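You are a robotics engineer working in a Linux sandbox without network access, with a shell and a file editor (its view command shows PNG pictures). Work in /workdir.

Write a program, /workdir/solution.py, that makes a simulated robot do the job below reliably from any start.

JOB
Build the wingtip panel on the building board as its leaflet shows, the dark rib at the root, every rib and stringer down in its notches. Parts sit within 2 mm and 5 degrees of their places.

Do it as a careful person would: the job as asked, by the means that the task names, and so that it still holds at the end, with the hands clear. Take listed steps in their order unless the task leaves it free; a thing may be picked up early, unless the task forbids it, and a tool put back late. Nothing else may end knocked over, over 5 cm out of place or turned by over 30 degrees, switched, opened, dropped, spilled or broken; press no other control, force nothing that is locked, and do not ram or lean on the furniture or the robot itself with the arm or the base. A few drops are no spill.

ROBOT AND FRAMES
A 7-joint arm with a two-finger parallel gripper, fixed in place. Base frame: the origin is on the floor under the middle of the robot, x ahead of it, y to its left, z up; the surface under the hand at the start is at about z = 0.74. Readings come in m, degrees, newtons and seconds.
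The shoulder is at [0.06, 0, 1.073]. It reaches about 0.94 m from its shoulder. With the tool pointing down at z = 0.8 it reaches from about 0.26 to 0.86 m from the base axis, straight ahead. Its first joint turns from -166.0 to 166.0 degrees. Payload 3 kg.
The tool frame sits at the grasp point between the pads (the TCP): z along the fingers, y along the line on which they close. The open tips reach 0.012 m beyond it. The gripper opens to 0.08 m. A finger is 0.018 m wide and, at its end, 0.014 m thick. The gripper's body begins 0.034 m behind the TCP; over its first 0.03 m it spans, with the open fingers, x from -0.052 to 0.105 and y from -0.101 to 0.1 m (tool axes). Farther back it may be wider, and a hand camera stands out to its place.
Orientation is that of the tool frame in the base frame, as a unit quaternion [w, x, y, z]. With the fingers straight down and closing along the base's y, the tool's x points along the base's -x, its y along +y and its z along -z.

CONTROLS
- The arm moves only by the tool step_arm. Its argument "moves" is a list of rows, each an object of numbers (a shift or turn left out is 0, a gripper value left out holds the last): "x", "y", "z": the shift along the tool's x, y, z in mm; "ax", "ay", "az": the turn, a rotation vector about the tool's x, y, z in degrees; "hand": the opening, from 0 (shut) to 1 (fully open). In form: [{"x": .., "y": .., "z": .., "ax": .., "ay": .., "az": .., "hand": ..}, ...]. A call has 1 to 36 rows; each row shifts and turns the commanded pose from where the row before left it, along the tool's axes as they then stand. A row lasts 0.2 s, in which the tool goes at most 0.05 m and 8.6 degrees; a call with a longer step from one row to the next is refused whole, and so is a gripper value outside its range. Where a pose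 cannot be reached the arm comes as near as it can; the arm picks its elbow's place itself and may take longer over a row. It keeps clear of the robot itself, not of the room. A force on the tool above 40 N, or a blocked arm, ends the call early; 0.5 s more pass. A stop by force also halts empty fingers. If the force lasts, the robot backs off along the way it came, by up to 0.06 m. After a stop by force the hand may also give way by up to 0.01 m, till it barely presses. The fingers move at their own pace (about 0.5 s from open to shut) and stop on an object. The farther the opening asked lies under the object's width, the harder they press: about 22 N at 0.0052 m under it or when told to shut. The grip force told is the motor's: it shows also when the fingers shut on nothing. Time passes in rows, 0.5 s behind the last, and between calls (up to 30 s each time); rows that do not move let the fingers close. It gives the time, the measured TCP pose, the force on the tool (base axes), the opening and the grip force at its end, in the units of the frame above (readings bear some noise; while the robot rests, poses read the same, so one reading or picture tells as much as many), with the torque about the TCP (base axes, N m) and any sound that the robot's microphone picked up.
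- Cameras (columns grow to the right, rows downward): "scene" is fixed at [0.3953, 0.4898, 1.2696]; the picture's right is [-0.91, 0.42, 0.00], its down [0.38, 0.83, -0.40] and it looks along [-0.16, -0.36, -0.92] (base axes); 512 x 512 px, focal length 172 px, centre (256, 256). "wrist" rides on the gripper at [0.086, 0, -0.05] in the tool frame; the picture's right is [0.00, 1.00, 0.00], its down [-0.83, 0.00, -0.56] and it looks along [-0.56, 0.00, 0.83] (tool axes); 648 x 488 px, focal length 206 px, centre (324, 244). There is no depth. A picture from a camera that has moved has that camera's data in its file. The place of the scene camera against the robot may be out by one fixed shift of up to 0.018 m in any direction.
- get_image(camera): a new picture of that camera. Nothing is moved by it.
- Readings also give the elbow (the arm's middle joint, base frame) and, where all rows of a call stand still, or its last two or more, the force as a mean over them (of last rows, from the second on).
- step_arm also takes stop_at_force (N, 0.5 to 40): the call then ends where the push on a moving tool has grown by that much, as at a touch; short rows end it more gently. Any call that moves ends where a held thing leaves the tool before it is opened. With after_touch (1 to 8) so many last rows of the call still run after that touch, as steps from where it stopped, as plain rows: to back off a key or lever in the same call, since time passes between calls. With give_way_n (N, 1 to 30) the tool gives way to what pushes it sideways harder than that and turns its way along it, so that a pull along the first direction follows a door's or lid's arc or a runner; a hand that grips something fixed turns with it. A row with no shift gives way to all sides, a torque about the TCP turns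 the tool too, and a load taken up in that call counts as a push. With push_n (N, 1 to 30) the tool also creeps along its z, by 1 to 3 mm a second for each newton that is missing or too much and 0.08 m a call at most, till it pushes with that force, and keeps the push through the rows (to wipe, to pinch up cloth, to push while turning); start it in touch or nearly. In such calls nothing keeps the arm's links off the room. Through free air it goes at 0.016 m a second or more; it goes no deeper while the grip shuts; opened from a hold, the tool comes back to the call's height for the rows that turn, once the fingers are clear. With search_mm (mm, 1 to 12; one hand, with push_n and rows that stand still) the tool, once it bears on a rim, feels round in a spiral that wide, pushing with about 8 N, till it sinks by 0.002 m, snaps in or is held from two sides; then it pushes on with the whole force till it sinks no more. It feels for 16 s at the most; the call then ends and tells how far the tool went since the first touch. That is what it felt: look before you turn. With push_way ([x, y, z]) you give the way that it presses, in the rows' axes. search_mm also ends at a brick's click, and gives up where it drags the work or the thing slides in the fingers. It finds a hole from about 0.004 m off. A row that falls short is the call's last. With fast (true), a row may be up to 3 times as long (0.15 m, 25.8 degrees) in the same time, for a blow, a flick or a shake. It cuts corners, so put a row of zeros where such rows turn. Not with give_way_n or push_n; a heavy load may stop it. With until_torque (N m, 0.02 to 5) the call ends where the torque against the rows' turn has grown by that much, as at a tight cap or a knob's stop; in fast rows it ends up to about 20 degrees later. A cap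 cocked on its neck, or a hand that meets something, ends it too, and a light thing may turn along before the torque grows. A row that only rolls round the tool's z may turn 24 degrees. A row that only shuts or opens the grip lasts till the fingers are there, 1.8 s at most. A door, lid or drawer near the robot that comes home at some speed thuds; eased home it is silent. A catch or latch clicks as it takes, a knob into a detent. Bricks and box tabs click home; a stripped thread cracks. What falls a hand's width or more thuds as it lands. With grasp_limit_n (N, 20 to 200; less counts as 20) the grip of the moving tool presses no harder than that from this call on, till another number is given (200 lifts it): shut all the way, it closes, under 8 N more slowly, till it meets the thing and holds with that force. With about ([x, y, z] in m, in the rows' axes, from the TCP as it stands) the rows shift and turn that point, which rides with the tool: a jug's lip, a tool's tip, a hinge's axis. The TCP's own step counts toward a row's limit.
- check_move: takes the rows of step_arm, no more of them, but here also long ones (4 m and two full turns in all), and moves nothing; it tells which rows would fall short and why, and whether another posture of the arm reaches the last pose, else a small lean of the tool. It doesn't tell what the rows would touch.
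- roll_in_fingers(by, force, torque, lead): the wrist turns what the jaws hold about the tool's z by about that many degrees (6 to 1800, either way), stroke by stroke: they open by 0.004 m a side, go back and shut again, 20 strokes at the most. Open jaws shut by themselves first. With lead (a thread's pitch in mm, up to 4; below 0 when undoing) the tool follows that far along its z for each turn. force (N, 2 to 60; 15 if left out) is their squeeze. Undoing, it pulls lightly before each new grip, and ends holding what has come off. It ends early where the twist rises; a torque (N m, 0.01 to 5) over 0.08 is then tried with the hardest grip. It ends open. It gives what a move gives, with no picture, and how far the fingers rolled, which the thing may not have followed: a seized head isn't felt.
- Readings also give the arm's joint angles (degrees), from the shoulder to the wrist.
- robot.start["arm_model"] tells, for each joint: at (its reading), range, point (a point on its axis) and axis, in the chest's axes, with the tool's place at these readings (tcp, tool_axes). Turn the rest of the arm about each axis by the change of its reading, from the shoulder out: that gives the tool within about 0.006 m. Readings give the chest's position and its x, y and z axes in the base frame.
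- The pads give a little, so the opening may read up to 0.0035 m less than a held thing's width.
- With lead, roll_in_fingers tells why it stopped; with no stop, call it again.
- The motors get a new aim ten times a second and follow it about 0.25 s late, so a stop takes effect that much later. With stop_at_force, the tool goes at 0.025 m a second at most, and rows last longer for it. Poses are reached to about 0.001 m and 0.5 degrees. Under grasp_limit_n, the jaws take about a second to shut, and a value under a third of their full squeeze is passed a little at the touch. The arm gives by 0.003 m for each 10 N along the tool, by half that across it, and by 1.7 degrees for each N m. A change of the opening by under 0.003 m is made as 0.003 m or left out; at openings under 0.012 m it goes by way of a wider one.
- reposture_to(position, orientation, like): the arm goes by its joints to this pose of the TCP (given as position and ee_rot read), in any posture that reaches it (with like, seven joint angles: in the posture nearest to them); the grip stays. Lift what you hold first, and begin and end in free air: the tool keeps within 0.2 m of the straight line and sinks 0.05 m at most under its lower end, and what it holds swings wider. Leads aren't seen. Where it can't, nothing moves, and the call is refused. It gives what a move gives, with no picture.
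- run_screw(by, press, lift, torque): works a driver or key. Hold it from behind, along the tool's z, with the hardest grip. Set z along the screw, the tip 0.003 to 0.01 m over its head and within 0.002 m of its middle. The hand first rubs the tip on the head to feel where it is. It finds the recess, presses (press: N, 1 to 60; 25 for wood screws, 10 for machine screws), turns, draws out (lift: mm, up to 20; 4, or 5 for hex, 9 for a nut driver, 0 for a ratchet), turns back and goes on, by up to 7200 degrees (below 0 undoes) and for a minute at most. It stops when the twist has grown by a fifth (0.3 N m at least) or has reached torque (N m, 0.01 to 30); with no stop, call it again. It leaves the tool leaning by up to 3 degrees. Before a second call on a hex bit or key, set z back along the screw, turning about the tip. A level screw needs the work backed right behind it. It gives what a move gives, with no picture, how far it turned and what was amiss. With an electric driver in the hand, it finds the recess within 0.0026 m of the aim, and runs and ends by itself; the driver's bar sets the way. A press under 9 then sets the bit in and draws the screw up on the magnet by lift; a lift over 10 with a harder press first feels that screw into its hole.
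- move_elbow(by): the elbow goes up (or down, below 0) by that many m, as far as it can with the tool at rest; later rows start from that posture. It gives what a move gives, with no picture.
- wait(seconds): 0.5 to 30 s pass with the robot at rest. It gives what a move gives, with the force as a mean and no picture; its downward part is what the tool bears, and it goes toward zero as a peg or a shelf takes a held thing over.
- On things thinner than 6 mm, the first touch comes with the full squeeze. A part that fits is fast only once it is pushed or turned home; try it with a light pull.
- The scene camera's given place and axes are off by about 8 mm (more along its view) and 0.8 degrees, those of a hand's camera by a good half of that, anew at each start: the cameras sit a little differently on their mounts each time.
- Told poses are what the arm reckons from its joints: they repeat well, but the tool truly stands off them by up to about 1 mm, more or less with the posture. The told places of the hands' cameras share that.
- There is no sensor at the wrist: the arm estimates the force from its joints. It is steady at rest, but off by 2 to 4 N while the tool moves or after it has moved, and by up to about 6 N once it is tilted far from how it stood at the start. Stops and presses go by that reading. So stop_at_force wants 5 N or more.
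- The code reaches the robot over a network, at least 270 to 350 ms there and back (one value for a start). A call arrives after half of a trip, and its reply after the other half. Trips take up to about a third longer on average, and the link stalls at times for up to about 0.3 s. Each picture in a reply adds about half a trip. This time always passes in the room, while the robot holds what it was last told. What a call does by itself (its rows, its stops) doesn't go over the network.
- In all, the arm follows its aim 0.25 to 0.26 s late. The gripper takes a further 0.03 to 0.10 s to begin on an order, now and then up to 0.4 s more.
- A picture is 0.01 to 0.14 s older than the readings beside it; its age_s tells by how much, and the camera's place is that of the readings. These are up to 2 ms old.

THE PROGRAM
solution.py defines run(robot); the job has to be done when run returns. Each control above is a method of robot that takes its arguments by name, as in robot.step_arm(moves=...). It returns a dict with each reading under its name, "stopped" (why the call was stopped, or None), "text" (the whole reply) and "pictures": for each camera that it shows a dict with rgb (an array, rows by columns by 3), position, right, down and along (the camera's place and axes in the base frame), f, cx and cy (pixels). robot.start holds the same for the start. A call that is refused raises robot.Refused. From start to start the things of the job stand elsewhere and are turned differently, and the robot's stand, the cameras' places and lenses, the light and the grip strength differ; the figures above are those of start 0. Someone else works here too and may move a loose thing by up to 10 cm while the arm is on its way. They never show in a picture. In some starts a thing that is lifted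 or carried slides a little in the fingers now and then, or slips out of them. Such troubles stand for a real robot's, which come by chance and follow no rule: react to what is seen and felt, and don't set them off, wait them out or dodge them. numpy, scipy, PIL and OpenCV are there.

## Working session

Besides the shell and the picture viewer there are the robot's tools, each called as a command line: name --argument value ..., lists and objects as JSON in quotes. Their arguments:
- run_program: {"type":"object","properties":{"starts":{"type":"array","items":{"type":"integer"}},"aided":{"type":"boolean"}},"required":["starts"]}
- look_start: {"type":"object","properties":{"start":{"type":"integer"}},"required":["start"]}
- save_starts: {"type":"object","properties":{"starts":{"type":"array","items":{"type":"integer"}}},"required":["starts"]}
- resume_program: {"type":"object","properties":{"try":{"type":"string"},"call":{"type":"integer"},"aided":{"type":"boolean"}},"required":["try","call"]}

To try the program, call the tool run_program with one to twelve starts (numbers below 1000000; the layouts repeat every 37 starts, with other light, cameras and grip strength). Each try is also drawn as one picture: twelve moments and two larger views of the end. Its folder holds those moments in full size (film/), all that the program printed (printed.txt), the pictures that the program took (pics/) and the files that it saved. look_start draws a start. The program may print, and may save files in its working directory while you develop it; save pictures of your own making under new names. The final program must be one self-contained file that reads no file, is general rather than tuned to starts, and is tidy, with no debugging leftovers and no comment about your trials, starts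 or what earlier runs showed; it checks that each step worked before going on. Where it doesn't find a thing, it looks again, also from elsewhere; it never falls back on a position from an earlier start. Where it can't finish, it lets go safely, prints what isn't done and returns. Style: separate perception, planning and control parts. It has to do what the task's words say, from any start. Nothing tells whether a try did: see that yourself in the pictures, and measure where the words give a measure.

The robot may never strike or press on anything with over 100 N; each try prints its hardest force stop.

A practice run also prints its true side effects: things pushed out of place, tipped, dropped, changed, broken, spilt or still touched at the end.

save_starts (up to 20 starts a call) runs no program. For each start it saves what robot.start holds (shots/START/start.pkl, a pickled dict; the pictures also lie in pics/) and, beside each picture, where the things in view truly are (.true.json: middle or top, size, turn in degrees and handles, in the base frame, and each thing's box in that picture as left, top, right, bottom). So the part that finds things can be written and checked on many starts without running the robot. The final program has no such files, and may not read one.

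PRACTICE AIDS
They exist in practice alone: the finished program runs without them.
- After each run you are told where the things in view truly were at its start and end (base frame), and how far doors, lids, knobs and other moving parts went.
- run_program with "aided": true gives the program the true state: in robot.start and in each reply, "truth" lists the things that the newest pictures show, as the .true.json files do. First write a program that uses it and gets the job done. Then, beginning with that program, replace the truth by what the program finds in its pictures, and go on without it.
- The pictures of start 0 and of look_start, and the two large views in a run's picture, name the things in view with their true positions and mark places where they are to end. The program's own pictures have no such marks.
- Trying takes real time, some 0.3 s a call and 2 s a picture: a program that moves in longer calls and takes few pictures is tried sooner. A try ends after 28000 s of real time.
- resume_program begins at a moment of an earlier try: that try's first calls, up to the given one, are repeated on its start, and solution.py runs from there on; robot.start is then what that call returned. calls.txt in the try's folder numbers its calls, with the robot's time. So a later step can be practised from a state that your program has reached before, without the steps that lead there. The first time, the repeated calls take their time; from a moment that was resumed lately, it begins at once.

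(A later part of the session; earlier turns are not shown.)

```bash
cd /workdir && cat dev/c_fit.py
```

```text
# ======================================================================================
# Perception: fitting shapes to the edges in pictures
# ======================================================================================


PIXEL_NOISE = 0.8
DIRECTIONS = np.float32([(np.cos(turn), np.sin(turn)) for turn in np.arange(8) * np.pi / 8])


def woodiness(rgb):
    return rgb[..., 1] - 0.75 * rgb[..., 2]


class View:
    """A picture, with the camera's pose as told and as corrected."""

    def __init__(self, picture):
        self.rgb = cv2.GaussianBlur(picture["rgb"].astype(np.float32), (0, 0), 0.6)
        self.size = np.array(self.rgb.shape[1::-1])
        self.focal = picture["f"]
        self.centre = np.array([picture["cx"], picture["cy"]]) - 0.5
        self.told = frame([picture[k] for k in ("right", "down", "along")], 1000 * np.asarray(picture["position"]))
        self.pose, self.tool, self.gripper = self.told, None, []

    def project(self, points):
        """The pixels and depths of points in the base frame."""
        local = apply(inv(self.pose), points)
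        return self.focal * local[..., :2] / np.maximum(local[..., 2:], 1.0) + self.centre, local[..., 2]

    def colours(self, pixels):
        flat = np.clip(pixels, -9, 9999).reshape(len(pixels), -1, 2).astype(np.float32)
        values = cv2.remap(self.rgb, flat[..., 0], flat[..., 1], cv2.INTER_LINEAR, borderMode=cv2.BORDER_REPLICATE)
        return values.reshape(pixels.shape[:-1] + (3,))

    @cached_property
    def edge_maps(self):
        """How much each pixel looks like an edge, a dark line, and an edge with wood ahead or behind, in each direction."""
        def change(image, dx, dy):
            return cv2.Sobel(image, -1, dx, dy, scale=1 / 8 if dx + dy == 1 else 1 / 4)

        def directed(c, s, xx, xy, yy):
            return c * c * xx + 2 * c * s * xy + s * s * yy

        gx, gy = change(self.rgb, 1, 0), change(self.rgb, 0, 1)
        slopes = [np.einsum("ijk,ijk->ij", a, b) for a, b in ((gx, gx), (gx, gy), (gy, gy))]
        bends = [change(self.rgb.mean(2), *order) for order in ((2, 0), (1, 1), (0, 2))]
        maps = np.zeros((4, len(DIRECTIONS)) + self.rgb.shape[:2], np.int8)
        for k, (c, s) in enumerate(DIRECTIONS):
            edge = np.sqrt(directed(c, s, *slopes).clip(0)) - 0.5 * np.sqrt(directed(-s, c, *slopes).clip(0))
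            line = 2 * (directed(c, s, *bends) - np.abs(directed(-s, c, *bends)))
            wood = c * woodiness(gx) + s * woodiness(gy)
            for layer, strength in enumerate((edge, line, edge - 4 * (-wood).clip(0), edge - 4 * wood.clip(0))):
                worth = 127 * strength.clip(0) / (strength.clip(0) + 12.0)
                maps[layer, k, 1:-1, 1:-1] = np.rint(worth - cv2.blur(worth, (15, 15)))[1:-1, 1:-1]
        return maps.reshape((-1,) + self.rgb.shape[:2])

    def without(self, bodies):
        """A copy whose edge maps are blind to the edges of these bodies."""
        known = np.zeros(self.rgb.shape[:2], np.uint8)
        for body in bodies:
            outline = Outline(self, [body], [b for b in bodies if b is not body])
            for column, row in outline.pixels[~outline.is_line]:
                cv2.circle(known, (round(column), round(row)), 2, 1, -1)
        twin = copy(self)
        twin.edge_maps = np.where(known, 0, self.edge_maps).astype(np.int8)
        return twin

    def sees(self, points, bodies=(), margin=4):
        """Which points are in the picture and hidden by neither the gripper nor the bodies."""
        pixels, depth = self.project(points)
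        seen = (depth > 10) & np.all((pixels > margin) & (pixels < self.size - 1 - margin), 1)
        for body in self.gripper + list(bodies):
            if seen.any():
                back = inv(body.pose)
                seen[seen] = ~body.shape.blocks(apply(back, self.pose[:3, 3]), apply(back, points[seen]))
        return seen


class Outline:
    """The edge samples of some bodies that one view shows, and where the picture has edges near them."""

    CROWDED = 2.6

    def __init__(self, view, bodies, others):
        self.view = view
        parts = [self._facing(b) for b in bodies]
        points, tangents, lifted, lengths, is_line, is_rim, to_top = (np.concatenate(c) for c in zip(*parts))
        pixels, _ = view.project(points)
        run = (view.project(points + 0.1 * tangents)[0] - pixels) / 0.1
        extent = np.linalg.norm(run, axis=1) * lengths
        keep = np.diff(np.floor(np.cumsum(np.minimum(extent / 2.5, 1.0))), prepend=0) > 0
        keep[keep] = view.sees(lifted[keep], list(bodies) + list(others))
        self.points, self.is_line, self.pixels = points[keep], is_line[keep], pixels[keep]
        self.along = unit(run[keep])
        self.across = self.along[:, ::-1] * [-1, 1]
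        self.wood_side = np.sign(np.sum((view.project(self.points + to_top[keep])[0] - self.pixels) * self.across, 1))
        self.wood_side *= to_top[keep].any(1)
        self.weights = self._uncrowded(np.maximum(extent[keep], 2.5), is_rim[keep]) * np.where(is_rim[keep], 1.0, 0.5)

    def _facing(self, body):
        shape, turn = body.shape, body.pose[:3, :3]
        to_eye = unit(apply(inv(body.pose), self.view.pose[:3, 3]) - shape.points)
        first, second = (np.sum(n * to_eye, 1) > 0 for n in shape.normals)
        keep = (first != second) | (first & shape.is_sharp)
        lifted = shape.points + 0.05 * (shape.normals[0] + shape.normals[1]) + 0.2 * to_eye
        lit = [(seen & (normals @ turn[2] > 0.6) & body.is_pale)[:, None] for seen, normals in zip((first, second), shape.normals)]
        to_top = (shape.inward[0] * lit[0] + shape.inward[1] * lit[1]) * (lit[0] != lit[1])
        return (apply(body.pose, shape.points[keep]), shape.tangents[keep] @ turn.T, apply(body.pose, lifted[keep]),
                shape.lengths[keep], shape.is_line[keep], ((first != second) | shape.is_line)[keep], to_top[keep] @ turn.T)

    def _uncrowded(self, extent, is_rim):
        """Weights that fall where another edge runs so close by that the two blur into one."""
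        weights = np.ones(len(self.pixels))
        pairs = cKDTree(self.pixels).query_pairs(7.0, output_type="ndarray") if len(weights) else np.zeros((0, 2), int)
        i, j = np.vstack([pairs, pairs[:, ::-1]]).T
        offset = self.pixels[j] - self.pixels[i]
        gap = np.abs(np.sum(offset * self.across[i], 1))
        beside = np.abs(np.sum(offset * self.along[i], 1)) < 0.6 * extent[j] + 0.5
        close = beside & (gap > 0.3) & (gap < self.CROWDED) & (np.abs(np.sum(self.along[i] * self.along[j], 1)) > 0.9)
        np.minimum.at(weights, i[close], np.where(is_rim[i[close]], 0.25, 0.05))
        return weights

    def __len__(self):
        return len(self.points)

    def _scan(self, reach):
        """Offsets across the samples, half a pixel apart, and how strong an edge or printed line is at each."""
        steps = np.arange(-reach - 2, reach + 2.25, 0.5)
        line = self.pixels[:, None] + steps[:, None] * self.across[:, None]
        profile = sum(self.view.colours(line + k * self.along[:, None]) for k in (-1, 0, 1)) / 3
        change = profile[:, 5:-3] - profile[:, 3:-5]
        edge = (np.linalg.norm(change, axis=2) - 4 * (-self.wood_side[:, None] * woodiness(change)).clip(0)).clip(0)
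        grey = profile.sum(2) / np.sqrt(3)
        dip = np.minimum(grey[:, 8:], grey[:, :-8]) - grey[:, 4:-4]
        bend = (grey[:, 7:-1] + grey[:, 1:-7]) / 2 - grey[:, 4:-4]
        return steps[4:-4], np.where(self.is_line[:, None], np.minimum(bend, 2.5 * dip).clip(0, None), edge)

    def nearest(self, spread):
        """Each sample's offset to its likeliest edge, in pixels, and how far to trust that."""
        steps, strength = self._scan(int(2 * spread + 1))
        left, middle, right = strength[:, :-2], strength[:, 1:-1], strength[:, 2:]
        score = np.sqrt(middle) * np.exp(-0.5 * (steps[1:-1] / spread) ** 2)
        score *= (middle >= left) & (middle > right) & (middle > 3.0)
        rows, best = np.arange(len(self)), score.argmax(1)
        left, middle, right = left[rows, best], middle[rows, best], right[rows, best]
        offset = steps[1:-1][best] + 0.25 * (right - left) / np.maximum(2 * middle - left - right, 1e-6)
        found = score[rows, best] > 0
        return np.where(found, offset, 0.0), found * middle ** 2 / (middle ** 2 + 7.0 ** 2)

    def rates(self, T):
        """How far each sample moves across its edge for a step of the bodies in the frame T."""
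        local = apply(inv(self.view.pose), self.points)
        slope = np.column_stack([self.across, -np.sum(self.across * local[:, :2], 1) / local[:, 2]])
        slope = (self.view.focal / local[:, 2:] * slope) @ self.view.pose[:3, :3].T @ T[:3, :3]
        return np.hstack([slope, np.radians(np.cross(apply(inv(T), self.points), slope))])

    def merits(self, T, steps):
        """How well the samples would lie on edges after each step of the bodies in the frame T."""
        view, own = self.view, apply(inv(T), self.points)
        motions = np.concatenate([np.tile(np.eye(3), (len(self), 1, 1)), np.radians(np.cross(np.eye(3), own[:, None]))], 1)
        to_camera = inv(view.pose) @ T
        motions = (motions @ to_camera[:3, :3].T).astype(np.float32)
        x, y, z = (place[:, None] + motion @ steps.T.astype(np.float32)
                   for place, motion in zip(apply(to_camera, own).T.astype(np.float32), np.moveaxis(motions, 2, 0)))
        column, row = (np.clip(view.focal * a / z + float(middle + 0.5), 0, int(size) - 1).astype(np.int32)
                       for a, middle, size in zip((x, y), view.centre, view.size))
        direction = np.abs(self.across @ DIRECTIONS.T).argmax(1)
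        side = self.wood_side * np.sum(self.across * DIRECTIONS[direction], 1)
        layer = direction + len(DIRECTIONS) * np.select([self.is_line, side > 0, side < 0], [1, 2, 3])
        return self.weights @ view.edge_maps[layer[:, None], row, column]


@dataclass
class Fit:
    pose: np.ndarray
    support: float = 0.0
    lengthwise: float = 0.0
    samples: float = 0.0

    @property
    def quality(self):
        return (self.support + self.lengthwise) / 2


def slide(outlines, T, axes, spans):
    """The step along the given axes, within their spans, that lays the samples best on edges."""
    speeds = np.percentile(np.abs(np.vstack([o.rates(T)[:, axes] for o in outlines])), 99, axis=0)
    counts = np.clip(spans * speeds / (0.45 * len(axes)), 1, 40).astype(int)
    grids = [np.linspace(-span, span, 2 * count + 1) for span, count in zip(spans, counts)]
    steps = np.zeros((np.prod([len(g) for g in grids]), 6))
    steps[:, axes] = list(itertools.product(*grids))
    score = np.concatenate([sum(o.merits(T, batch) for o in outlines) for batch in np.array_split(steps, len(steps) // 600 + 1)])
    return steps[np.argmax(score - 0.01 * np.ptp(score) * np.sum((steps[:, axes] / spans) ** 2, 1))]


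def fit(views, bodies, leeway, others=(), search=(), expected=None, rounds=(3.0, 1.5, 1.0), lever=np.eye(4)):
    """Moves the bodies as one until their edges lie on the pictures' edges; gives the first body's pose.

    leeway: how far that pose may be off the expected one, for each axis of a step.
    search: pairs of axes and spans to be tried exhaustively first, one after another.
    lever: the frame in which the steps are taken, posed in the first body's.
    """
    T = start = bodies[0].pose @ lever
    expected = start if expected is None else expected @ lever
    stiffness = np.diag(1.0 / np.square(leeway))

    def outlines_at(T):
        placed = [b.moved(T @ inv(start)) for b in bodies]
        return [o for o in (Outline(v, placed, others) for v in views) if len(o) > 3]

    for axes, spans in search:
        outlines = outlines_at(T)
        if outlines:
            T = T @ from_step(slide(outlines, T, list(axes), np.array(spans, float)))
    support = lengthwise = samples = 0.0
    for spread in rounds:
        outlines = outlines_at(T)
        if not outlines:
            return Fit(T @ inv(lever))
        rates = np.vstack([o.rates(T) for o in outlines])
        weights = np.concatenate([o.weights for o in outlines])
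        offsets, trust = np.hstack([o.nearest(spread) for o in outlines])
        astray, step = to_step(inv(expected) @ T), np.zeros(6)
        for scale in spread * np.array([1.0, 0.6, 0.4, 0.4]):
            w = weights * trust / (1 + ((offsets - rates @ step) / scale) ** 2) ** 2 / PIXEL_NOISE ** 2
            information = rates.T @ (rates * w[:, None])
            step = np.linalg.solve(information + stiffness, rates.T @ (w * offsets) - stiffness @ astray)
        T = T @ from_step(step)
        met = weights * (trust > 0.25) * np.exp(-0.5 * ((offsets - rates @ step) / 0.7) ** 2)
        crosswise = np.abs(rates[:, 0]) > 0.3 * np.linalg.norm(rates[:, :3], axis=1)
        samples = weights.sum()
        support, lengthwise = met.sum() / samples, met[crosswise].sum() / (weights[crosswise].sum() + 1.0)
    return Fit(T @ inv(lever), support, lengthwise, samples)


def calibrate(views, expected):
    """The hand camera's true place on its mount, the board's pose, and the misfit, from views of the board."""
    def misfit(x):
        correction, board = from_step(x[:6]), expected @ from_step(x[6:])
        apart = [to_step(inv(board) @ told @ correction @ T) / (0.3, 0.3, 0.4, 0.15, 0.15, 0.06) for told, T in sights]
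        return np.concatenate(apart + [x / (5, 5, 5, 0.7, 0.7, 0.7, 50, 50, 0.5, 0.05, 0.05, 20)])

    x = np.zeros(12)
    for heights, reach in (((-9, -3, 3, 9), 25), ((0,), 6)):
        board, search = expected @ from_step(x[6:]), [((0, 1), (reach, reach)), ((1, 5), (4, 2))]
        fits = [max((fit([view], [Body(BOARD, shifted(board, z=z))], (20, 20, 10, 1, 1, 2), (), search)
                     for z in heights), key=lambda f: f.support) for view in views]
        best = max(f.support for f in fits)
        sights = [(v.told, inv(v.pose) @ f.pose) for v, f in zip(views, fits) if f.support > 0.85 * best]
        x = least_squares(misfit, x, loss="soft_l1", f_scale=2.0).x
        for view in views:
            view.pose = view.told @ from_step(x[:6])
    error = np.sqrt(np.mean(misfit(x) ** 2)) if len(sights) > 2 and best > 0.7 else np.inf
    return from_step(x[:6]), expected @ from_step(x[6:]), error
```

```bash
cd /workdir && cat dev/d_find.py
```

```text
# ======================================================================================
# Perception: finding things anywhere in a picture
# ======================================================================================


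def redness(rgb):
    return rgb[..., 0] - 2 * rgb[..., 1] + rgb[..., 2]


def blueness(rgb):
    return np.clip(6 * (rgb[..., 2] - rgb[..., 0]) / (rgb[..., 2] + rgb[..., 0] + 10) - 0.4, 0, 1)


def whiteness(rgb):
    return rgb.min(-1)


class Overhead:
    """Features of a picture, laid out on a level square as seen from above."""

    def __init__(self, view, features, centre, radius, cell=2.0):
        self.centre, self.cell, self.middle = np.asarray(centre, float), cell, int(radius / cell)
        steps = np.arange(-self.middle, self.middle + 1) * cell
        pixels, depth = view.project(self.centre + np.stack(np.broadcast_arrays(steps, steps[:, None], 0), -1))
        seen = (depth > 10) & np.all((pixels > 0) & (pixels < view.size - 1), -1)
        seen &= np.hypot(steps, steps[:, None]) < radius
        colours = view.colours(pixels)
        self.layers = [np.where(seen, f(colours), np.nan).astype(np.float32) for f in features]

    def box(self, layer, length, width):
        """The layer's mean over a box around each cell."""
        kernels = [np.clip(size / self.cell / 2 + 0.5 - np.abs(np.arange(-n, n + 1)), 0, 1).astype(np.float32)
                   for size in (length, width) for n in [int(size / self.cell / 2 + 0.499)]]
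        return cv2.sepFilter2D(layer, -1, *(k / k.sum() for k in kernels))

    def at(self, layer, x, y):
        """The layer's value that far from each cell."""
        return np.roll(layer, (-round(y / self.cell), -round(x / self.cell)), (0, 1))

    def matches(self, response, turns, count, size):
        """The level poses with the best response, no two of them within a box of that size."""
        found, side = [], 2 * self.middle + 1
        for turn in turns:
            warp = cv2.getRotationMatrix2D((self.middle, self.middle), float(turn), 1.0)
            score = np.nan_to_num(response(self, *(cv2.warpAffine(layer, warp, (side, side), borderValue=np.nan)
                                                   for layer in self.layers)))
            for _ in range(count):
                _, best, _, (i, j) = cv2.minMaxLoc(score)
                found.append((best, turn, (i - self.middle) * self.cell, (j - self.middle) * self.cell))
                di, dj = (int(s / self.cell / 2) for s in size)
                score[max(j - dj, 0):j + dj + 1, max(i - di, 0):i + di + 1] = 0
        kept = []
        for best, turn, x, y in sorted(found, reverse=True)[:40 * count]:
            T = pose(*self.centre, yaw=turn) @ pose(x, y)
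            if best > 0 and all(np.any(np.abs(apply(inv(K), T[:3, 3])[:2]) > np.divide(size, 2)) for _, K in kept):
                kept.append((best, T))
        return kept[:count]


def board_response(top, red, white):
    """Six red brackets with paper between them."""
    red = top.box(red, 16, 14)
    brackets = np.sort([np.nan_to_num(top.at(red, x, y)) for x in (-162, 162) for y, _ in LANES.values()], 0)
    return np.minimum(brackets[1] + brackets[0], top.box(np.nan_to_num(white), 300, 180))


def rack_response(top, blue):
    """A blue plate of the rack's size, barred by ribs, with no blue around it."""
    blue = cv2.morphologyEx(np.nan_to_num(blue), cv2.MORPH_CLOSE, np.ones((int(100 / top.cell) | 1, 3)))
    return 2 * top.box(blue, 162, 200) - top.box(blue, 182, 220) * 1.6


def leaflet_response(top, white):
    """A white sheet that begins along a straight edge of the leaflet's width."""
    sheet = top.box(white, 20, 12)
    step = np.minimum(top.at(sheet, 0, 9), top.at(sheet, 0, 40) + 40) - top.at(top.box(white, 20, 4), 0, -3)
    return top.box(np.nan_to_num(step).clip(-10, 60), LEAFLET_SIZE[0], 2)


def crest_response(length, width):
    """A bar of that size that stands out from what is on both sides of it."""
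    def response(top, wood):
        beside = top.box(wood, 14, 3)
        contrast = top.box(wood, 14, width) - np.maximum(*(top.at(beside, 0, s * (width / 2 + 4)) for s in (-1, 1)))
        unseen = top.box(np.isnan(contrast).astype(np.float32), length, 2)
        return top.box(np.nan_to_num(contrast, nan=8).clip(-4, 30), length, 2) * (unseen < 0.4)
    return response


def find_board(view, centre, radius, others=()):
    top = Overhead(view, (redness, whiteness), (*centre[:2], BOARD_Z + 6), radius, 4.0)
    fits = [fit([view], [Body(BOARD, shifted(T, z=-6) @ pose(yaw=turn))], (15, 15, 8, 1, 1, 3), others,
                [((0, 1), (10, 10)), ((1, 5), (5, 3)), ((0, 2), (5, 8))])
            for score, T in top.matches(board_response, range(0, 360, 3), 2, (300, 200)) if score > 30
            for turn in (0, 180)]
    return max(fits, key=lambda f: f.support, default=None)


def find_leaflet(views, board):
    """It is sought beside the board, with its face toward the robot."""
    facing = np.degrees(np.arctan2(board.pose[1, 3], board.pose[0, 3])) - 90 + np.arange(-60, 61, 1.5)
    tops = [Overhead(view, (whiteness,), (*board.pose[:2, 3], TABLE_Z), 520, 3.0) for view in views]
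    fits = [fit(views, [Body(LEAFLET, T)], (30, 15, 1, 0.3, 0.3, 3), [board], [((0, 1), (40, 15)), ((0, 5), (10, 3))])
            for top in tops for _, T in top.matches(leaflet_response, facing, 3, (420, 60))]
    return max(fits, key=lambda f: f.support, default=None)


def blue_plates(view, centre, radius, count):
    top = Overhead(view, (blueness,), (*centre[:2], TABLE_Z + RACK_FLOOR), radius, 4.0)
    return [level(T, TABLE_Z) for score, T in top.matches(rack_response, range(0, 180, 5), count, (300, 300)) if score > 0.1]


def find_rack(view, centre, others):
    search = [((0, 1), (25, 25)), ((1, 5), (8, 8)), ((0, 5), (8, 3))]
    return max((fit([view], [Body(RACK, T @ pose(yaw=turn))], (20, 20, 2, 0.5, 0.5, 5), others, search)
                for T in blue_plates(view, centre, 260, 2) for turn in (0, 90)), key=lambda f: f.quality, default=None)


def find_ribs(views, rack, others):
    """The ribs that stand in the rack's slots."""
    ribs = []
    for y in RACK_SLOTS:
        slot = level(rack.pose @ pose(y=y), TABLE_Z + RACK_FLOOR)
        trials = []
        for kind, turn in itertools.product((PLAIN_RIB, DARK_RIB), (0, 180)):
            seen = fit(views, [kind.at(slot @ pose(yaw=turn))], (3, 2, 0.3, 1, 0.2, 1), [rack] + others,
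                       [((0, 1), (5, 3))], rounds=(2.0, 1.0))
            rib = Part(RIB, seen.pose, kind, seen.quality)
            if has_its_colour(views, rib):
                trials.append(rib)
        log('   slot', [(t.kind.name, round(t.quality, 2)) for t in trials], top_colour(views, rib))  #DBG
        ribs += sorted(trials, key=lambda rib: rib.quality)[-1:]
    return [rib for rib in ribs if rib.quality > 0.45]


def crests(view, kind, centre, radius, known):
    """The poses of bars that look like the top of such a part and belong to nothing known, the likeliest first."""
    def is_known(bar):
        line = apply(bar, np.outer(np.linspace(-0.5, 0.5, 15), (length, 0, 0)))
        pixels = view.project(line)[0]
        return np.mean(view.sees(line, leaflets)) < 0.5 or np.median(taken.query(pixels)[0]) < 4

    _, height, length, width = kind.crest
    leaflets = [body for body in known if body.shape is LEAFLET]
    taken = cKDTree(np.vstack([(-99, -99)] + [view.project(apply(b.pose, b.shape.points))[0] for b in known if isinstance(b, Part)]))
    top = Overhead(view, (woodiness,), (*centre[:2], TABLE_Z + REST_HEIGHT / 2 + height), radius)
    bars = top.matches(crest_response(length, width), np.arange(0, 180, 316 / length), 30, (1.6 * length, width + 22))
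    return [bar for _, bar in bars if not is_known(bar)]


def poses_under(views, kind, bar):
    """The poses that a part may have whose top the first view shows as this bar."""
    x, height, length, width = kind.crest
    eye, ends = views[0].pose[:3, 3], apply(bar, [(-length / 2, 0, 0), (length / 2, 0, 0)])

    def raised(levels):
        a, b = eye + (ends - eye) * ((TABLE_Z + height + np.array(levels) - eye[2]) / (ends[:, 2] - eye[2]))[:, None]
        along, across = unit(b - a), unit(np.cross((0, 0, 1), b - a))
        return frame([along, across, np.cross(along, across)], (a + b) / 2)

    def contrast(T):
        wood = np.array([woodiness(v.colours(v.project(apply(T, band))[0])) for v in views])
        return np.clip(wood[:, 1:4].mean(1) - np.maximum(wood[:, 0], wood[:, 4]), -4, 25).mean() - abs(T[2, 0])

    band = np.array([[(a * length, b * (width / 2 + 1.5), 0) for a in np.linspace(-0.45, 0.45, 30)]
                     for b in (-1.5, -0.6, 0, 0.6, 1.5)])
    top = max(map(raised, itertools.product(range(0, 25, 2), repeat=2)), key=contrast)
    return [top @ pose(yaw=turn) @ pose(-x, 0, -height) for turn in ((0,) if kind.symmetric else (0, 180))]


def top_colour(views, part):
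    shape = part.shape
    if shape is RIB:
        points = [(x, 0, z) for x, z in ((2, 26), (9, 26.8), (15, 27.6), (22, 28), (28, 28.2), (35, 27.3))]
    else:
        points = [(x + 28, 0, part.kind.crest[1]) for x in STATIONS[:-1]]
    return np.median(np.vstack([v.colours(v.project(apply(part.pose, points))[0]) for v in views]), 0)


def has_its_colour(views, part):
    red, green, blue = top_colour(views, part)
    return blue < 0.88 * red and (part.shape is not RIB or (green < 0.8 * red) == (part.kind is DARK_RIB))


def overlap(a, b):
    """The share of the first body's middle line that runs through the second."""
    line = np.linspace(a.shape.low * (1, 0, 0), a.shape.high * (1, 0, 0), 15) + (0, 0, a.shape.high[2] / 2)
    points = apply(inv(b.pose) @ a.pose, line)
    return np.mean(np.all((points > b.shape.low - (2, 5, 12)) & (points < b.shape.high + (2, 5, 12)), 1))


def find_strips(views, wanted, centre, radius, known):
    """Loose strips around a point, the likeliest first; wanted tells how many there may be of each kind."""
    trials = []
    for kind, count in wanted.items():
        search = [((1, 2), (4, 4)), ((4, 5), (1.5, 2)), ((0, 1), (25, 2))] + [((1, 3), (5, 12))] * (kind is SLOTTED_SPAR)
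        leeway = (30, 8, 3, 5 if kind is SLOTTED_SPAR else 0.5, 2, 3)
        for bar in crests(views[0], kind, centre, radius, known)[:count + 4]:
            seen = max((fit(views, [kind.at(T)], leeway, known, search, rounds=(2.0, 1.0))
                        for T in poses_under(views, kind, bar)), key=lambda f: f.quality)
            part = Part(kind.shape, seen.pose, kind, seen.quality * min(1.0, seen.samples / 100))
            if has_its_colour(views, part) and all(v.sees(part.pose[None, :3, 3]) for v in views):
                trials.append(part)
    found = []
    for part in sorted(trials, key=lambda p: 0.2 * (p.shape is STRINGER) - p.quality):
        room = sum(p.kind is part.kind for p in found) < wanted[part.kind]
        if part.quality > 0.5 and room and all(overlap(part, p) < 0.4 for p in found):
            found.append(part)
    return found


def fallen_poses(view, part, reach, turn):
    """Rough poses, the likeliest first, of a part that has come down on any of its sides within that reach and turn."""
    shape, (x, y, _) = part.shape, part.middle
    half = shape.high[0]
    steps = np.array([(a, b, 0, 0, 0, 0) for a in np.arange(-reach, reach, half / 18) for b in np.arange(-reach, reach, 2.0)])
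    found = []
    for roll, height, yaw in itertools.product(range(0, part.kind.period, 30), (6, 32), np.arange(-turn, turn, 210 / half)):
        T, side = pose(x, y, TABLE_Z + height, yaw=yaw_of(part.pose) + yaw), pose(roll=roll) @ pose(*-shape.middle)
        outline = Outline(view, [part.at(T @ side)], ())
        if len(outline) > 10:
            merits = outline.merits(T, steps) / np.sqrt(outline.weights.sum())
            found.append((merits.max(), roll, T @ from_step(steps[merits.argmax()]) @ side))
    kept = []
    for _, roll, T in sorted(found, key=lambda f: -f[0]):
        ends = view.project(apply(T, shape.middle + np.outer((-1, 1), (half, 0, 0))))[0]
        if all(roll != other or np.abs(ends - others).max() > 14 for other, others, _ in kept):
            kept.append((roll, ends, T))
    return [T for _, _, T in kept]


def fit_fallen(views, part, others, depth):
    """The fit of a part in any attitude.  It may lie that much nearer to the first view or farther from it."""
    middle, along = part.middle, part.pose[:3, 0]
    across = unit(np.cross(views[0].pose[:3, 3] - middle, along))
    lever = inv(part.pose) @ frame([along, across, np.cross(along, across)], middle)
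    tilt = np.degrees(0.5 * depth / part.shape.high[0])
    search = [((2, 4), (depth, tilt)), ((0, 5), (12, 1.5)), ((1, 3), (3, 16)), ((2, 4), (4, 2))]
    return fit(views, [part], (10, 5, 10, 15, 5, 3), others, search, rounds=(2.0, 1.5, 1.0), lever=lever)


def find_fallen(views, part, known, reach, turn, hints=()):
    """The part as it has come down within that reach and turn of its last pose, or at one of the poses hinted at."""
    def tried(ordered, T):
        seen = fit_fallen(ordered, part.at(T), (), 26)
        return scored(fit_fallen(ordered, part.at(seen.pose), known, 4))

    def scored(seen):
        trial = part.at(seen.pose)
        points = apply(trial.pose, trial.shape.points)
        buried = sum(b.shape.contains(apply(inv(b.pose), points)).mean() for b in known)
        is_possible = points[:, 2].min() > TABLE_Z - 4 and buried < 0.25 and has_its_colour(views, trial)
        return replace(trial, quality=seen.quality * min(1.0, seen.samples / 150) * is_possible)

    blind = [view.without(known) for view in views]
    trials = [tried(ordered, T) for ordered in (blind, blind[::-1]) for T in fallen_poses(ordered[0], part, reach, turn)[:9]]
    trials += [scored(fit_fallen(blind, part.at(T), known, 6)) for T in (part.pose, *hints)]
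    best = max(trials, key=lambda p: p.quality)
    trials += [tried(blind, best.rolled(angle).pose) for angle in (180, -lean_of(best.pose), -2 * lean_of(best.pose))]
    best = max(trials, key=lambda p: p.quality)
    return best.rolled(-part.kind.period * round(lean_of(best.pose) / part.kind.period))


def fit_below(view, part, others):
    """The fit of a part from just over it, before it is taken."""
    lever = inv(part.pose) @ unrolled(part.pose)
    fits = [fit([view], [part], (3, 2, 0.5, 0.5, 0.2, 1), others, search, lever=lever)
            for search in ([((1, 5), (3, 1))], [((1, 5), (5, 2)), ((0, 1), (6, 1))])]
    return max(fits, key=lambda f: f.quality)


def between_pads(local):
    """The pose in the tool's frame that a part takes when the pads shut on its sides."""
    across = np.array([0.0, np.sign(local[1, 1]), 0.0])
    along = unit(local[:3, 0] * (1, 0, 1))
    return frame([along, across, np.cross(along, across)], local[:3, 3] * (1, 0, 1))


def fit_held(view, part, others, play):
    """The fit of a part between the fingers.  Seen end on, it tells little of how it sits along the pads, so its x, z and
    pitch keep within the play, unless a wide search shows clearly that it has slid down or tipped about the pads."""
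    def fitted(T, x, z, pitch, search=()):
        expected = view.tool @ between_pads(inv(view.tool) @ T)
        return fit([view], [part.at(T)], (x, 0.6, z, 0.5, pitch, 0.7), others, search, expected, (1.5, 1.0), pads)

    def is_clear(seen):
        return seen.support > 0.85 and seen.lengthwise > 0.7

    pads = pose(*apply(inv(part.pose) @ view.tool, (0, 0, 4)))
    kept = fitted(part.pose, *play)
    if is_clear(kept):
        return kept
    trials = [fitted(fitted(part.pose, 0.3, 3, 3, search).pose, 0.3, 3, 3) for search in ([((2, 4), (8, 7))], ())]
    if part.shape is not RIB:
        drawn = [fitted(fitted(seen.pose, 2, *play[1:], [((0,), (4,))]).pose, 2, *play[1:]) for seen in (kept, trials[0])]
        trials += filter(is_clear, drawn)
    slid = max(trials, key=lambda f: f.quality - 0.02 * abs(to_step(inv(kept.pose) @ f.pose)[2]) ** 0.5)
    log('  slid?', kept.support, kept.lengthwise, slid.support, slid.lengthwise, to_step(inv(part.pose) @ slid.pose)[::2])  #DBG
    return slid if slid.quality > kept.quality + 0.12 else kept


class HandCamera:
    """Takes views whose place follows from the tool's."""

    def __init__(self, arm):
        self.arm = arm
        self.mount = inv(arm.tool) @ View(arm.reply["pictures"]["wrist"]).told
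        self.correction = np.eye(4)

    def look(self):
        view = View(self.arm.picture("wrist"))
        view.tool = view.told @ inv(self.mount)
        view.tool[:3, 3] = self.arm.tool[:3, 3]
        view.told = view.tool @ self.mount
        view.pose = view.told @ self.correction
        view.gripper = gripper_bodies(view.tool, self.arm.opening)
        keep(view, self.arm)  #DBG
        return view


class Panel:
    """The board and what has been set on it, as last seen."""

    def __init__(self, board):
        self.pose = board
        self.seats = building_order()

    def parts(self, but=None):
        return [s.kind.at(self.pose @ s.filled) for s in self.seats if s.filled is not None and s is not but]

    def bodies(self, but=None):
        return [Body(BOARD, self.pose)] + self.parts(but)

    def bearers(self, seat):
        """The seats of the parts into whose notches this seat's part goes."""
        return {RIB: self.seats[:3], STRINGER: self.seats[3:9]}.get(seat.kind.shape, [])

    def is_free(self, seat):
        """Whether nothing sits in the notches of this seat's part."""
        return all(other.filled is None for other in self.seats if seat in self.bearers(other))

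    def follow(self, view, others=(), reach=0.0):
        """Takes the board's pose from a view; false if the view does not show it about there."""
        def fitted(search):
            return fit([view], self.bodies(), (3, 3, 0.7, 0.15, 0.15, 1), others, search, level(self.pose, BOARD_Z))

        seen = fitted(())
        if reach or seen.support < 0.65:
            seen = max(seen, fitted([((0, 1), (reach + 6, reach + 6)), ((1, 5), (2, 1))]), key=lambda f: f.support)
        log('  follow', seen.support, seen.samples, to_step(inv(self.pose) @ seen.pose))  #DBG
        if seen.support < 0.5 or seen.samples < 60:
            return False
        self.pose = seen.pose
        return True

    def refit(self, seat, views, leeway, others=(), search=()):
        """The fit of a seat's part in views that are placed by this board's pose."""
        return fit(views, [seat.kind.at(self.pose @ seat.filled)], leeway, self.bodies(seat) + list(others), search)
```

```bash
cd /workdir && cat dev/e_plan.py dev/f_control.py
```

```text
# ======================================================================================
# Planning: reach, clearance, routes, viewpoints and grips
# ======================================================================================

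DOWN = pose(pitch=180)
FINGERTIP = 12.7
TRAVEL_HEIGHT = 62.0
UPRIGHT = 28.0
PERCH_ROLL = 20.0


def tool_pose(position, heading, pitch=0.0):
    """The tool pointing down with its camera looking toward the heading; pitch leans the fingers that way."""
    return pose(*position, yaw=heading) @ pose(pitch=-pitch) @ DOWN


def straight(start, goal, stride, turn):
    step = to_step(inv(start) @ goal)
    count = int(np.ceil(max(np.linalg.norm(step[:3]) / stride, np.linalg.norm(step[3:]) / turn, 1e-6)))
    return [start @ from_step(step * k / count) for k in range(1, count + 1)]


def nearest_on(path, T):
    """The pose on a path of poses that is nearest to T."""
    steps = [(a, to_step(inv(a) @ b), to_step(inv(a) @ T)) for a, b in zip(path, path[1:])]
    poses = [a @ from_step(step * np.clip(step @ way / (step @ step + 1e-9), 0, 1)) for a, step, way in steps]
    return min(poses, key=lambda P: np.linalg.norm(to_step(inv(P) @ T)))


def lattice(*spans, pitch=24.0):
    return np.array(list(itertools.product(*(np.linspace(a, b, int((b - a) / pitch) + 2) for a, b in spans))))


@dataclass
class Grip:
    """hold: the tool's pose in the part's unrolled frame.  width: the part's, between the fingers.  room: the least gap
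    beside the fingers.  turned: how the part is turned against its seat as it goes in."""
    cost: float
    hold: np.ndarray = None
    width: float = 0.0
    opening: float = 0.0
    room: float = 0.0
    turned: np.ndarray = None


def finger_room(tool, opening, bodies):
    """The least gap between the fingers, on their way down, and the bodies."""
    tips = apply(tool, [(x, side * (opening / 2 + y), FINGERTIP) for x in (-9, 9) for y in (0, 14) for side in (-1, 1)])
    if any(b.shape.contains(apply(inv(b.pose), tips)).any() for b in bodies if not isinstance(b, Part)):
        return -5.0
    x, y, z = np.vstack([apply(inv(tool) @ b.pose, b.shape.points) for b in bodies]).T
    thickness = 14 + np.clip(-4 - z, 0, 16) * 0.75
    outside = np.max([np.abs(x) - 9, np.abs(y) - opening / 2 - thickness, opening / 2 - np.abs(y), z - FINGERTIP + 1.0], 0)
    return outside.min()


def crowding(room):
    return (max(0.0, 3 - room) / 2) ** 2


def perch(held, board):
    """The tool's pose to let go of a part that it holds on its side: tipped over the board's near edge, foot outward,
    so that it sinks onto its foot."""
    tool = max((pose(roll=PERCH_ROLL) @ tool_pose((0, 0, 0), heading) for heading in (0, 180)), key=lambda T: (T @ held.pose)[1, 2])
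    part = apply(tool @ held.pose, held.shape.points)
    middle = apply(tool, held.middle)
    half = np.abs(apply(held.pose, held.shape.points)[:, 1]).max() + 4
    tips = apply(tool, [(0, side * (half + y), FINGERTIP) for y in range(0, 15, 2) for side in (-1, 1)])
    edge = part[:, 1].min() + held.kind.overhang
    _, y, z = np.vstack([part, tips]).T
    return board @ pose(-middle[0], NEAR_EDGE - edge, np.max(np.where(y > edge, 0, -BOARD_THICKNESS) - z) + 0.5) @ tool


def leans_on(part, board):
    """Whether the part stands aslant on the table with its top against the board's near edge."""
    local = inv(board @ pose(y=NEAR_EDGE)) @ part.pose
    x, y, z = apply(local, part.shape.points).T
    return (UPRIGHT < abs(lean_of(local)) < 72 and abs(local[0, 0]) > 0.95 and local[1, 2] > 0 and abs(x.mean()) < 120
            and z.min() < 4 - BOARD_THICKNESS and y.max() > -2)


def foot_push(part, board):
    """The tool's poses, on the table, before and after it pushes a leaning part's foot toward the board."""
    x, y, _ = apply(inv(board) @ part.pose, part.shape.points).T
    return [board @ tool_pose(((x.min() + x.max()) / 2, place - 9, FINGERTIP - BOARD_THICKNESS), 90)
            for place in (y.min() - 7, NEAR_EDGE - part.kind.width - 3)]


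class Planner:
    """Knows what the arm reaches and keeps the hand and its load off the leaflet."""

    HAND = np.vstack([lattice((-32, 32), (-101, 101), (-125, -34)), lattice((-52, 105), (-45, 45), (-110, -34)),
                      lattice((-60, 60), (-60, 60), (-290, -125), pitch=45), lattice((-9, 9), (-32, 32), (-34, 13))])

    def __init__(self, start, tool, mount):
        model = start["arm_model"]
        chest = frame(start["chest axes"], 1000 * np.asarray(start["chest position"]))
        self.shoulder, elbow, wrist = apply(chest, 1000 * np.asarray(model["point"]))[[1, 3, 5]]
        self.span = np.linalg.norm(elbow - self.shoulder) + np.linalg.norm(wrist - elbow)
        self.wrist = apply(inv(tool), wrist)
        self.spin_zero = model["at"][6] + np.degrees(np.arctan2(self.wrist[1], self.wrist[0]))
        self.spin_middle, self.spin_reach = np.mean(model["range"][6]), np.ptp(model["range"][6]) / 2
        self.mount = mount
        self.leaflet = None

    def bearing(self, point):
        return float(np.degrees(np.arctan2(point[1] - self.shoulder[1], point[0] - self.shoulder[0])))

    def spin(self, T):
        """The last joint's angle at this pose, from the middle of its range."""
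        x, y, _ = apply(inv(T), self.shoulder)
        return wrap(self.spin_zero - np.degrees(np.arctan2(y, x)) - self.spin_middle)

    def slack(self, T):
        """How much farther the arm could stretch at this pose."""
        x, y, z = apply(inv(T), self.shoulder)
        return self.span - np.hypot(np.hypot(x, y) - np.hypot(*self.wrist[:2]), z - self.wrist[2])

    def clearance(self, poses, load=None):
        """The least distance of the hand, and of the body that it holds, from the leaflet."""
        if self.leaflet is None:
            return np.inf
        points = self.HAND if load is None else np.vstack([self.HAND, apply(load.pose, load.shape.points[::9])])
        x, y, z = np.vstack([apply(inv(self.leaflet) @ T, points) for T in poses]).T
        front = z * np.sin(np.radians(LEAFLET_LEAN)) - y * np.cos(np.radians(LEAFLET_LEAN))
        return np.max([front, np.abs(x) - LEAFLET_SIZE[0] / 2, y - LEAFLET_SIZE[1], z - LEAFLET_SIZE[2]], 0).min()

    def strain(self, poses, load=None):
        """Grows as the poses come near the leaflet or the arm's limits; from about 1 on they are out of bounds."""
        shortfalls = [(60 - self.clearance(poses, load)) / 57, (40 - min(map(self.slack, poses))) / 34,
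                      (max(abs(self.spin(T)) for T in poses) - self.spin_reach + 50) / 38]
        return float(np.sum(np.clip(shortfalls, 0, None) ** 4))

    def _polar(self, T):
        bearing, heading = self.bearing(T[:3, 3]), yaw_of(T @ DOWN)
        relative = wrap(heading - bearing + self.spin_middle) - self.spin_middle
        lean = to_step(inv(tool_pose(T[:3, 3], heading)) @ T)[3:]
        return np.r_[bearing, np.linalg.norm((T[:3, 3] - self.shoulder)[:2]), T[2, 3], relative, lean]

    def _from_polar(self, q):
        x, y, _ = self.shoulder + apply(pose(yaw=q[0]), (q[1], 0, 0))
        return tool_pose((x, y, q[2]), q[0] + q[3]) @ from_step(np.r_[0, 0, 0, q[4:]])

    def _rows(self, corners):
        poses = []
        for a, b in zip(corners, corners[1:]):
            d = b - a
            way = np.linalg.norm([np.radians(d[0]) * max(a[1], b[1]), d[1], d[2]])
            count = int(np.ceil(max(way / 42.0, (abs(d[0] + d[3]) + np.linalg.norm(d[4:])) / 7.5) - 1e-3))
            poses += [self._from_polar(a + d * k / count) for k in range(1, count + 1)]
        return poses

    def route(self, start, goal, load=None):
        """A way up, across and down to the goal that swings inward where the leaflet is in the way."""
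        a, b = self._polar(start), self._polar(goal)
        points = [(0, 0, FINGERTIP)] if load is None else apply(load.pose, load.shape.corners)
        hang = max(T[2, 3] - apply(T, points)[:, 2].min() for T in (start, goal))
        over_a, over_b = a.copy(), b.copy()
        over_a[2], over_b[2] = (max(q[2], TABLE_Z + TRAVEL_HEIGHT + hang) for q in (a, b))
        routes = [self._rows([a, over_a, over_b, b])]
        for inward in (40, 90, 150, 220):
            in_a, in_b = over_a.copy(), over_b.copy()
            in_a[1] = in_b[1] = max(min(a[1], b[1]) - inward, 290)
            routes.append(self._rows([a, over_a, in_a, in_b, over_b, b]))
        wanted = min(30.0, self.clearance([start, goal], load) - 1.0)
        return max(routes, key=lambda poses: min(wanted, self.clearance(poses + [goal], load))) or [goal]

    def viewpoint(self, target, height, heading, ahead, pitch=0.0):
        """The tool's pose with its camera that high over the target and that many degrees short of it."""
        T = tool_pose((0, 0, 0), heading, pitch)
        eye = apply(pose(*target, yaw=heading), (-height * np.tan(np.radians(ahead)), 0, height))
        return shifted(T, *(eye - (T @ self.mount)[:3, 3]))

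    def within_reach(self, T):
        """The pose, drawn toward the shoulder as far as the arm needs to be at ease."""
        inward = unit((self.shoulder - T[:3, 3]) * (1, 1, 0))
        return next((P for way in range(0, 900, 5) for P in [shifted(T, *(way * inward))] if self.slack(P) > 25), T)

    def easiest(self, poses):
        """The first of the poses that strains little, else the one that strains least."""
        return min(poses, key=lambda T: max(self.strain([T]), 0.2))

    def grip(self, part, goal, others, refused=()):
        """The grip on the sides of an upright part that lets it be set down at the goal."""
        kind, stance, best = part.kind, unrolled(part.pose), Grip(np.inf)
        opening = kind.width + 13 + 2 * part.shape.high[2] * abs(np.sin(np.radians(lean_of(part.pose))))
        shifts, rises = kind.grip_shifts, (0,)
        if part.is_stray:
            shifts, rises = (*shifts, *np.linspace(-0.6, 0.6, 8) * part.shape.high[0]), (0, 2, 4.5, 6.6, 10)
        for rise, shift, flip, pitch, turn in itertools.product(rises, shifts, (0, 180), (0, -7, -14), kind.turns):
            x, z = kind.grip[0] + (shift if flip else -shift), kind.grip[1] + rise + 9 * np.sin(np.radians(-pitch))
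            bite = part.shape.points[np.abs(part.shape.points[:, 0] - x) < 7, 2].max() - z + FINGERTIP
            cost = abs(shift - shifts[0]) / 150 + abs(pitch) / 25 + 0.03 * (flip == 0) + part.is_stray * (3 / max(bite - 2, 0.1)) ** 2
            if cost > best.cost:
                continue
            held = tool_pose((x, 0, z), flip, pitch)
            pick_cost, hold = min(((self.strain([stance @ T]) + abs(roll) / 25, T)
                                   for roll in (0, -4, 4, -8, 8) for T in [pose(roll=roll) @ held]), key=lambda c: c[0])
            place_cost, turned = min(((self.strain([goal @ T @ held], Body(kind.shape, inv(held))) + (roll / 7) ** 2, T)
                                      for roll in kind.rolls for T in [pose(yaw=turn) @ pose(roll=roll)]), key=lambda c: c[0])
            room = finger_room(stance @ hold, opening, others)
            if part.is_stray:
                room = min(room, finger_room(goal @ turned @ held, kind.width + 8, [p for p in others if isinstance(p, Part)]))
            cost += pick_cost + place_cost + crowding(room) + sum(np.linalg.norm(to_step(inv(stance @ hold) @ T)) < 15 for T in refused)
            if cost < best.cost:
                best = Grip(cost, hold, kind.width, opening, room, turned)
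        return best

    def pinch(self, part, board, others):
        """The grip on a part as it lies, low down on whichever sides it shows, that lets it be perched on the board."""
        stance, best = unrolled(part.pose), Grip(np.inf)
        points = apply(inv(stance) @ part.pose, part.shape.points)
        for x, flip, gap in itertools.product(np.linspace(-0.7, 0.7, 15) * part.shape.high[0], (0, 180), (5.0, 2.5)):
            _, y, z = points[np.abs(points[:, 0] - x) < 9].T
            hold = tool_pose((x, (y.min() + y.max()) / 2, z.min() + FINGERTIP + 0.8), flip)
            held, opening = part.moved(inv(stance @ hold)), np.ptp(y) + 2 * gap
            room = finger_room(stance @ hold, opening, others)
            cost = (self.strain([stance @ hold]) + self.strain([perch(held, board)], held) + crowding(room)
                    + abs(x) / 200 + 1 / gap - np.ptp(y) / 10)
            if cost < best.cost:
                best = Grip(cost, hold, np.ptp(y), opening, room, np.eye(4))
        return best


def target(seat, seats):
    """Where the part goes in the board's frame, so that it meets the notches of the parts as they stand."""
    x, y = seat.place[:2, 3]
    if seat.kind.shape is RIB:
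        tail, nose, middle = (apply(s.filled, (x, dy, z)) for s, (dy, z) in zip(seats, ((7, 10), (-4.5, 18), (0, 17))))
        slope = (nose[0] - tail[0]) / (nose[1] - tail[1])
        on_chord = tail[0] + slope * (middle[1] - tail[1])
        return pose((on_chord + middle[0]) / 2, middle[1], yaw=90 - np.degrees(slope)) @ pose(-LANES["spar"][0])
    if seat.kind.shape is STRINGER:
        notches = np.array([apply(s.filled, (y, 0, seat.place[2, 3])) for s in seats if s.kind.shape is RIB])
        slope, middle = np.polyfit(notches[:, 0], notches[:, 1], 1)
        return pose(0, middle, seat.place[2, 3], yaw=np.degrees(slope))
    return seat.place


def misplacement(shape, actual, wanted):
    """How far the part's foot is off at its worse end: along, across and in height."""
    ends = np.array([shape.low * (1, 0, 0), shape.high * (1, 0, 0)])
    return np.abs(apply(inv(wanted) @ actual, ends) - ends).max(0)


def is_in_place(seat, actual):
    """Whether a part at this pose in the board's frame sits as it should.  A reading that keeps coming out a little off is
    given some more slack."""
    off = misplacement(seat.kind.shape, actual, seat.place)
    return bool(np.all(off < np.array((1.6, 1.8, 1.9)) + 0.2 * seat.faults)) and abs(lean_of(actual)) < 4.5 + seat.faults
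# ======================================================================================
# Control
# ======================================================================================


class Setback(Exception):
    """A step did not work and is tried again from a fresh look."""


class Slip(Setback):
    def __init__(self, part):
        super().__init__(f"the {part.kind.name} has slipped out of the fingers")
        self.part = part


class BoardMoved(Setback):
    def __init__(self):
        super().__init__("the board is no longer where it was seen")


class Arm:
    """Moves the tool through poses in the base frame and keeps the latest readings."""

    FULL_OPENING = 80.0
    ROWS_PER_CALL = 36

    def __init__(self, robot):
        self.robot = robot
        self._note(robot.start)
        axes = np.asarray(robot.start["arm_model"]["tool_axes"]) @ np.asarray(robot.start["chest axes"])
        self.command = self.tool = frame(list(axes), self.tool[:3, 3])

    def _note(self, reply):
        w, x, y, z = reply["ee_rot"]
        self.tool = np.eye(4)
        self.tool[:3, :3] = Rotation.from_quat([x, y, z, w]).as_matrix()
        self.tool[:3, 3] = 1000 * np.asarray(reply["position"])
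        self.opening = 1000 * reply["grip_width"]
        self.force = np.asarray(reply["contact_force"], float)  #DBG
        self.torque = np.asarray(reply["ft_torque"], float)  #DBG
        self.joints = [float(angle) for angle in reply["joint angles"]]
        self.reply = reply

    def _call(self, control, **arguments):
        try:
            self._note(control(**arguments))
        except self.robot.Refused as refusal:
            self.command = self.tool
            raise Setback(f"the robot refused a move: {refusal}") from None

    def run(self, poses, opening=None, **options):
        """Goes through the poses, one a row where a row is long enough; gives the reason if the robot stopped early."""
        poses = [T for a, b in zip([self.command] + poses, poses) for T in straight(a, b, 48.0, 8.4)]
        for first in range(0, len(poses), self.ROWS_PER_CALL):
            path = [self.command] + poses[first:first + self.ROWS_PER_CALL]
            rows = [dict(zip(("x", "y", "z", "ax", "ay", "az"), map(float, to_step(inv(a) @ b))))
                    for a, b in zip(path, path[1:])]
            self.command = path[-1]
            if opening is not None:
                rows[0]["hand"] = float(np.clip(opening / self.FULL_OPENING, 0, 1))
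            self._call(self.robot.step_arm, moves=rows, **options)
            if self.reply["stopped"]:
                self.command = nearest_on(path, self.tool)
                return self.reply["stopped"]
        return None

    def line(self, goal, stride=40.0, turn=7.0, rest=1, **options):
        """Goes straight to the goal with at most that stride and turn in a row."""
        return self.run(straight(self.command, goal, stride, turn) + [goal] * rest, **options)

    def set_opening(self, opening, **options):
        return self.run([self.command], opening, **options)

    def bend_elbow(self):
        """Takes an arm that has run into its full stretch back to an easy posture, higher and farther in."""
        inward = -unit(self.tool[:3, 3] * (1, 1, 0))
        x, y, z, w = Rotation.from_matrix(self.tool[:3, :3]).as_quat().tolist()
        self._call(self.robot.reposture_to, position=((self.tool[:3, 3] + 120 * inward + (0, 0, 100)) / 1000).tolist(),
                   orientation=[w, x, y, z], like=[self.joints[0], 35, 0, 90, 0, 60, self.joints[6]])
        self.command = self.tool

    def picture(self, camera):
        return self.robot.get_image(camera=camera)["pictures"][camera]


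class Hand(Arm):
    """The arm with its camera, its planner and the part that it holds, posed in the tool's frame."""

    def __init__(self, robot):
        super().__init__(robot)
        self.camera = HandCamera(self)
        self.planner = Planner(robot.start, self.tool, self.camera.mount)
        self.held = None

    def load(self):
        return [self.held.moved(self.tool)] if self.held else []

    def run(self, poses, opening=None, **options):
        """As Arm.run, but a lost part, or a stop where no touch was sought, is a setback."""
        stopped = super().run(poses, opening, **options)
        if self.held and (self.opening < 1.8 or "left the tool" in (stopped or "")):
            part, self.held = self.held.moved(self.tool), None
            raise Slip(part)
        if stopped and "stop_at_force" not in options:
            raise Setback(f"the arm was stopped: {stopped}")
        return stopped

    def travel(self, goal, opening=None):
        """Goes to the goal by the planner's route; tells whether it got there."""
        poses = self.planner.route(self.command, goal, self.held)
        for _ in range(3):
            self.run(poses + [goal], opening)
            astray = to_step(inv(self.command) @ self.tool)
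            if np.linalg.norm(astray) < 2.5:
                self.command = self.command @ from_step(0.4 * astray)
                return True
            log('ASTRAY', astray, self.joints, self.reply['text'][:300])  #DBG
            self.command = self.tool
            if self.joints[3] < 27:
                self.bend_elbow()
            poses = self.planner.route(self.command, goal, self.held)
        return False

    def touch(self, goal, stride, force):
        """Goes gently toward the goal; tells whether it met something on the way."""
        return bool(self.line(goal, stride, stop_at_force=force))

    def rise(self, height=40.0, stride=10.0):
        self.line(shifted(self.command, z=height), stride, rest=0)

    def grasp(self, part, grip):
        """Shuts the fingers on the part; where they find it too thick or too thin, they open and rise again."""
        self.set_opening(0)
        log('  shut', self.opening, grip.width, self.force)  #DBG
        width, lean = self.opening + 1.0, abs(lean_of(part.pose))
        if lean < 75 and abs(width - part.kind.width) < 2.2:
            self.held = part.at(between_pads(inv(self.tool) @ unrolled(part.pose)))
        elif lean > UPRIGHT and abs(width - grip.width) < 4.5:
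            self.held = part.moved(inv(self.tool))
        else:
            self.set_opening(max(grip.opening, self.opening + 6))
            self.rise()
        return self.held is not None

    def see_hold(self, view, others, play=None):
        """Updates the part's pose in the hand from a view and gives the part in the base frame."""
        part = self.held.moved(view.tool)
        seen = fit_held(view, part, others, play or part.kind.play)
        log('  hold' if not play else '  HOLD', to_step(inv(part.pose) @ seen.pose), seen.support, seen.lengthwise, self.opening)  #DBG
        self.held.pose = inv(view.tool) @ seen.pose
        return part.at(seen.pose)

    def holds_upright(self):
        return abs(lean_of(DOWN @ self.held.pose)) < 10

    def release(self):
        """Lets the held part go and rises; gives the part where it was let go."""
        part, self.held = self.held.moved(self.tool), None
        self.set_opening(max(12.0, self.opening + 9))
        self.rise()
        return part
```

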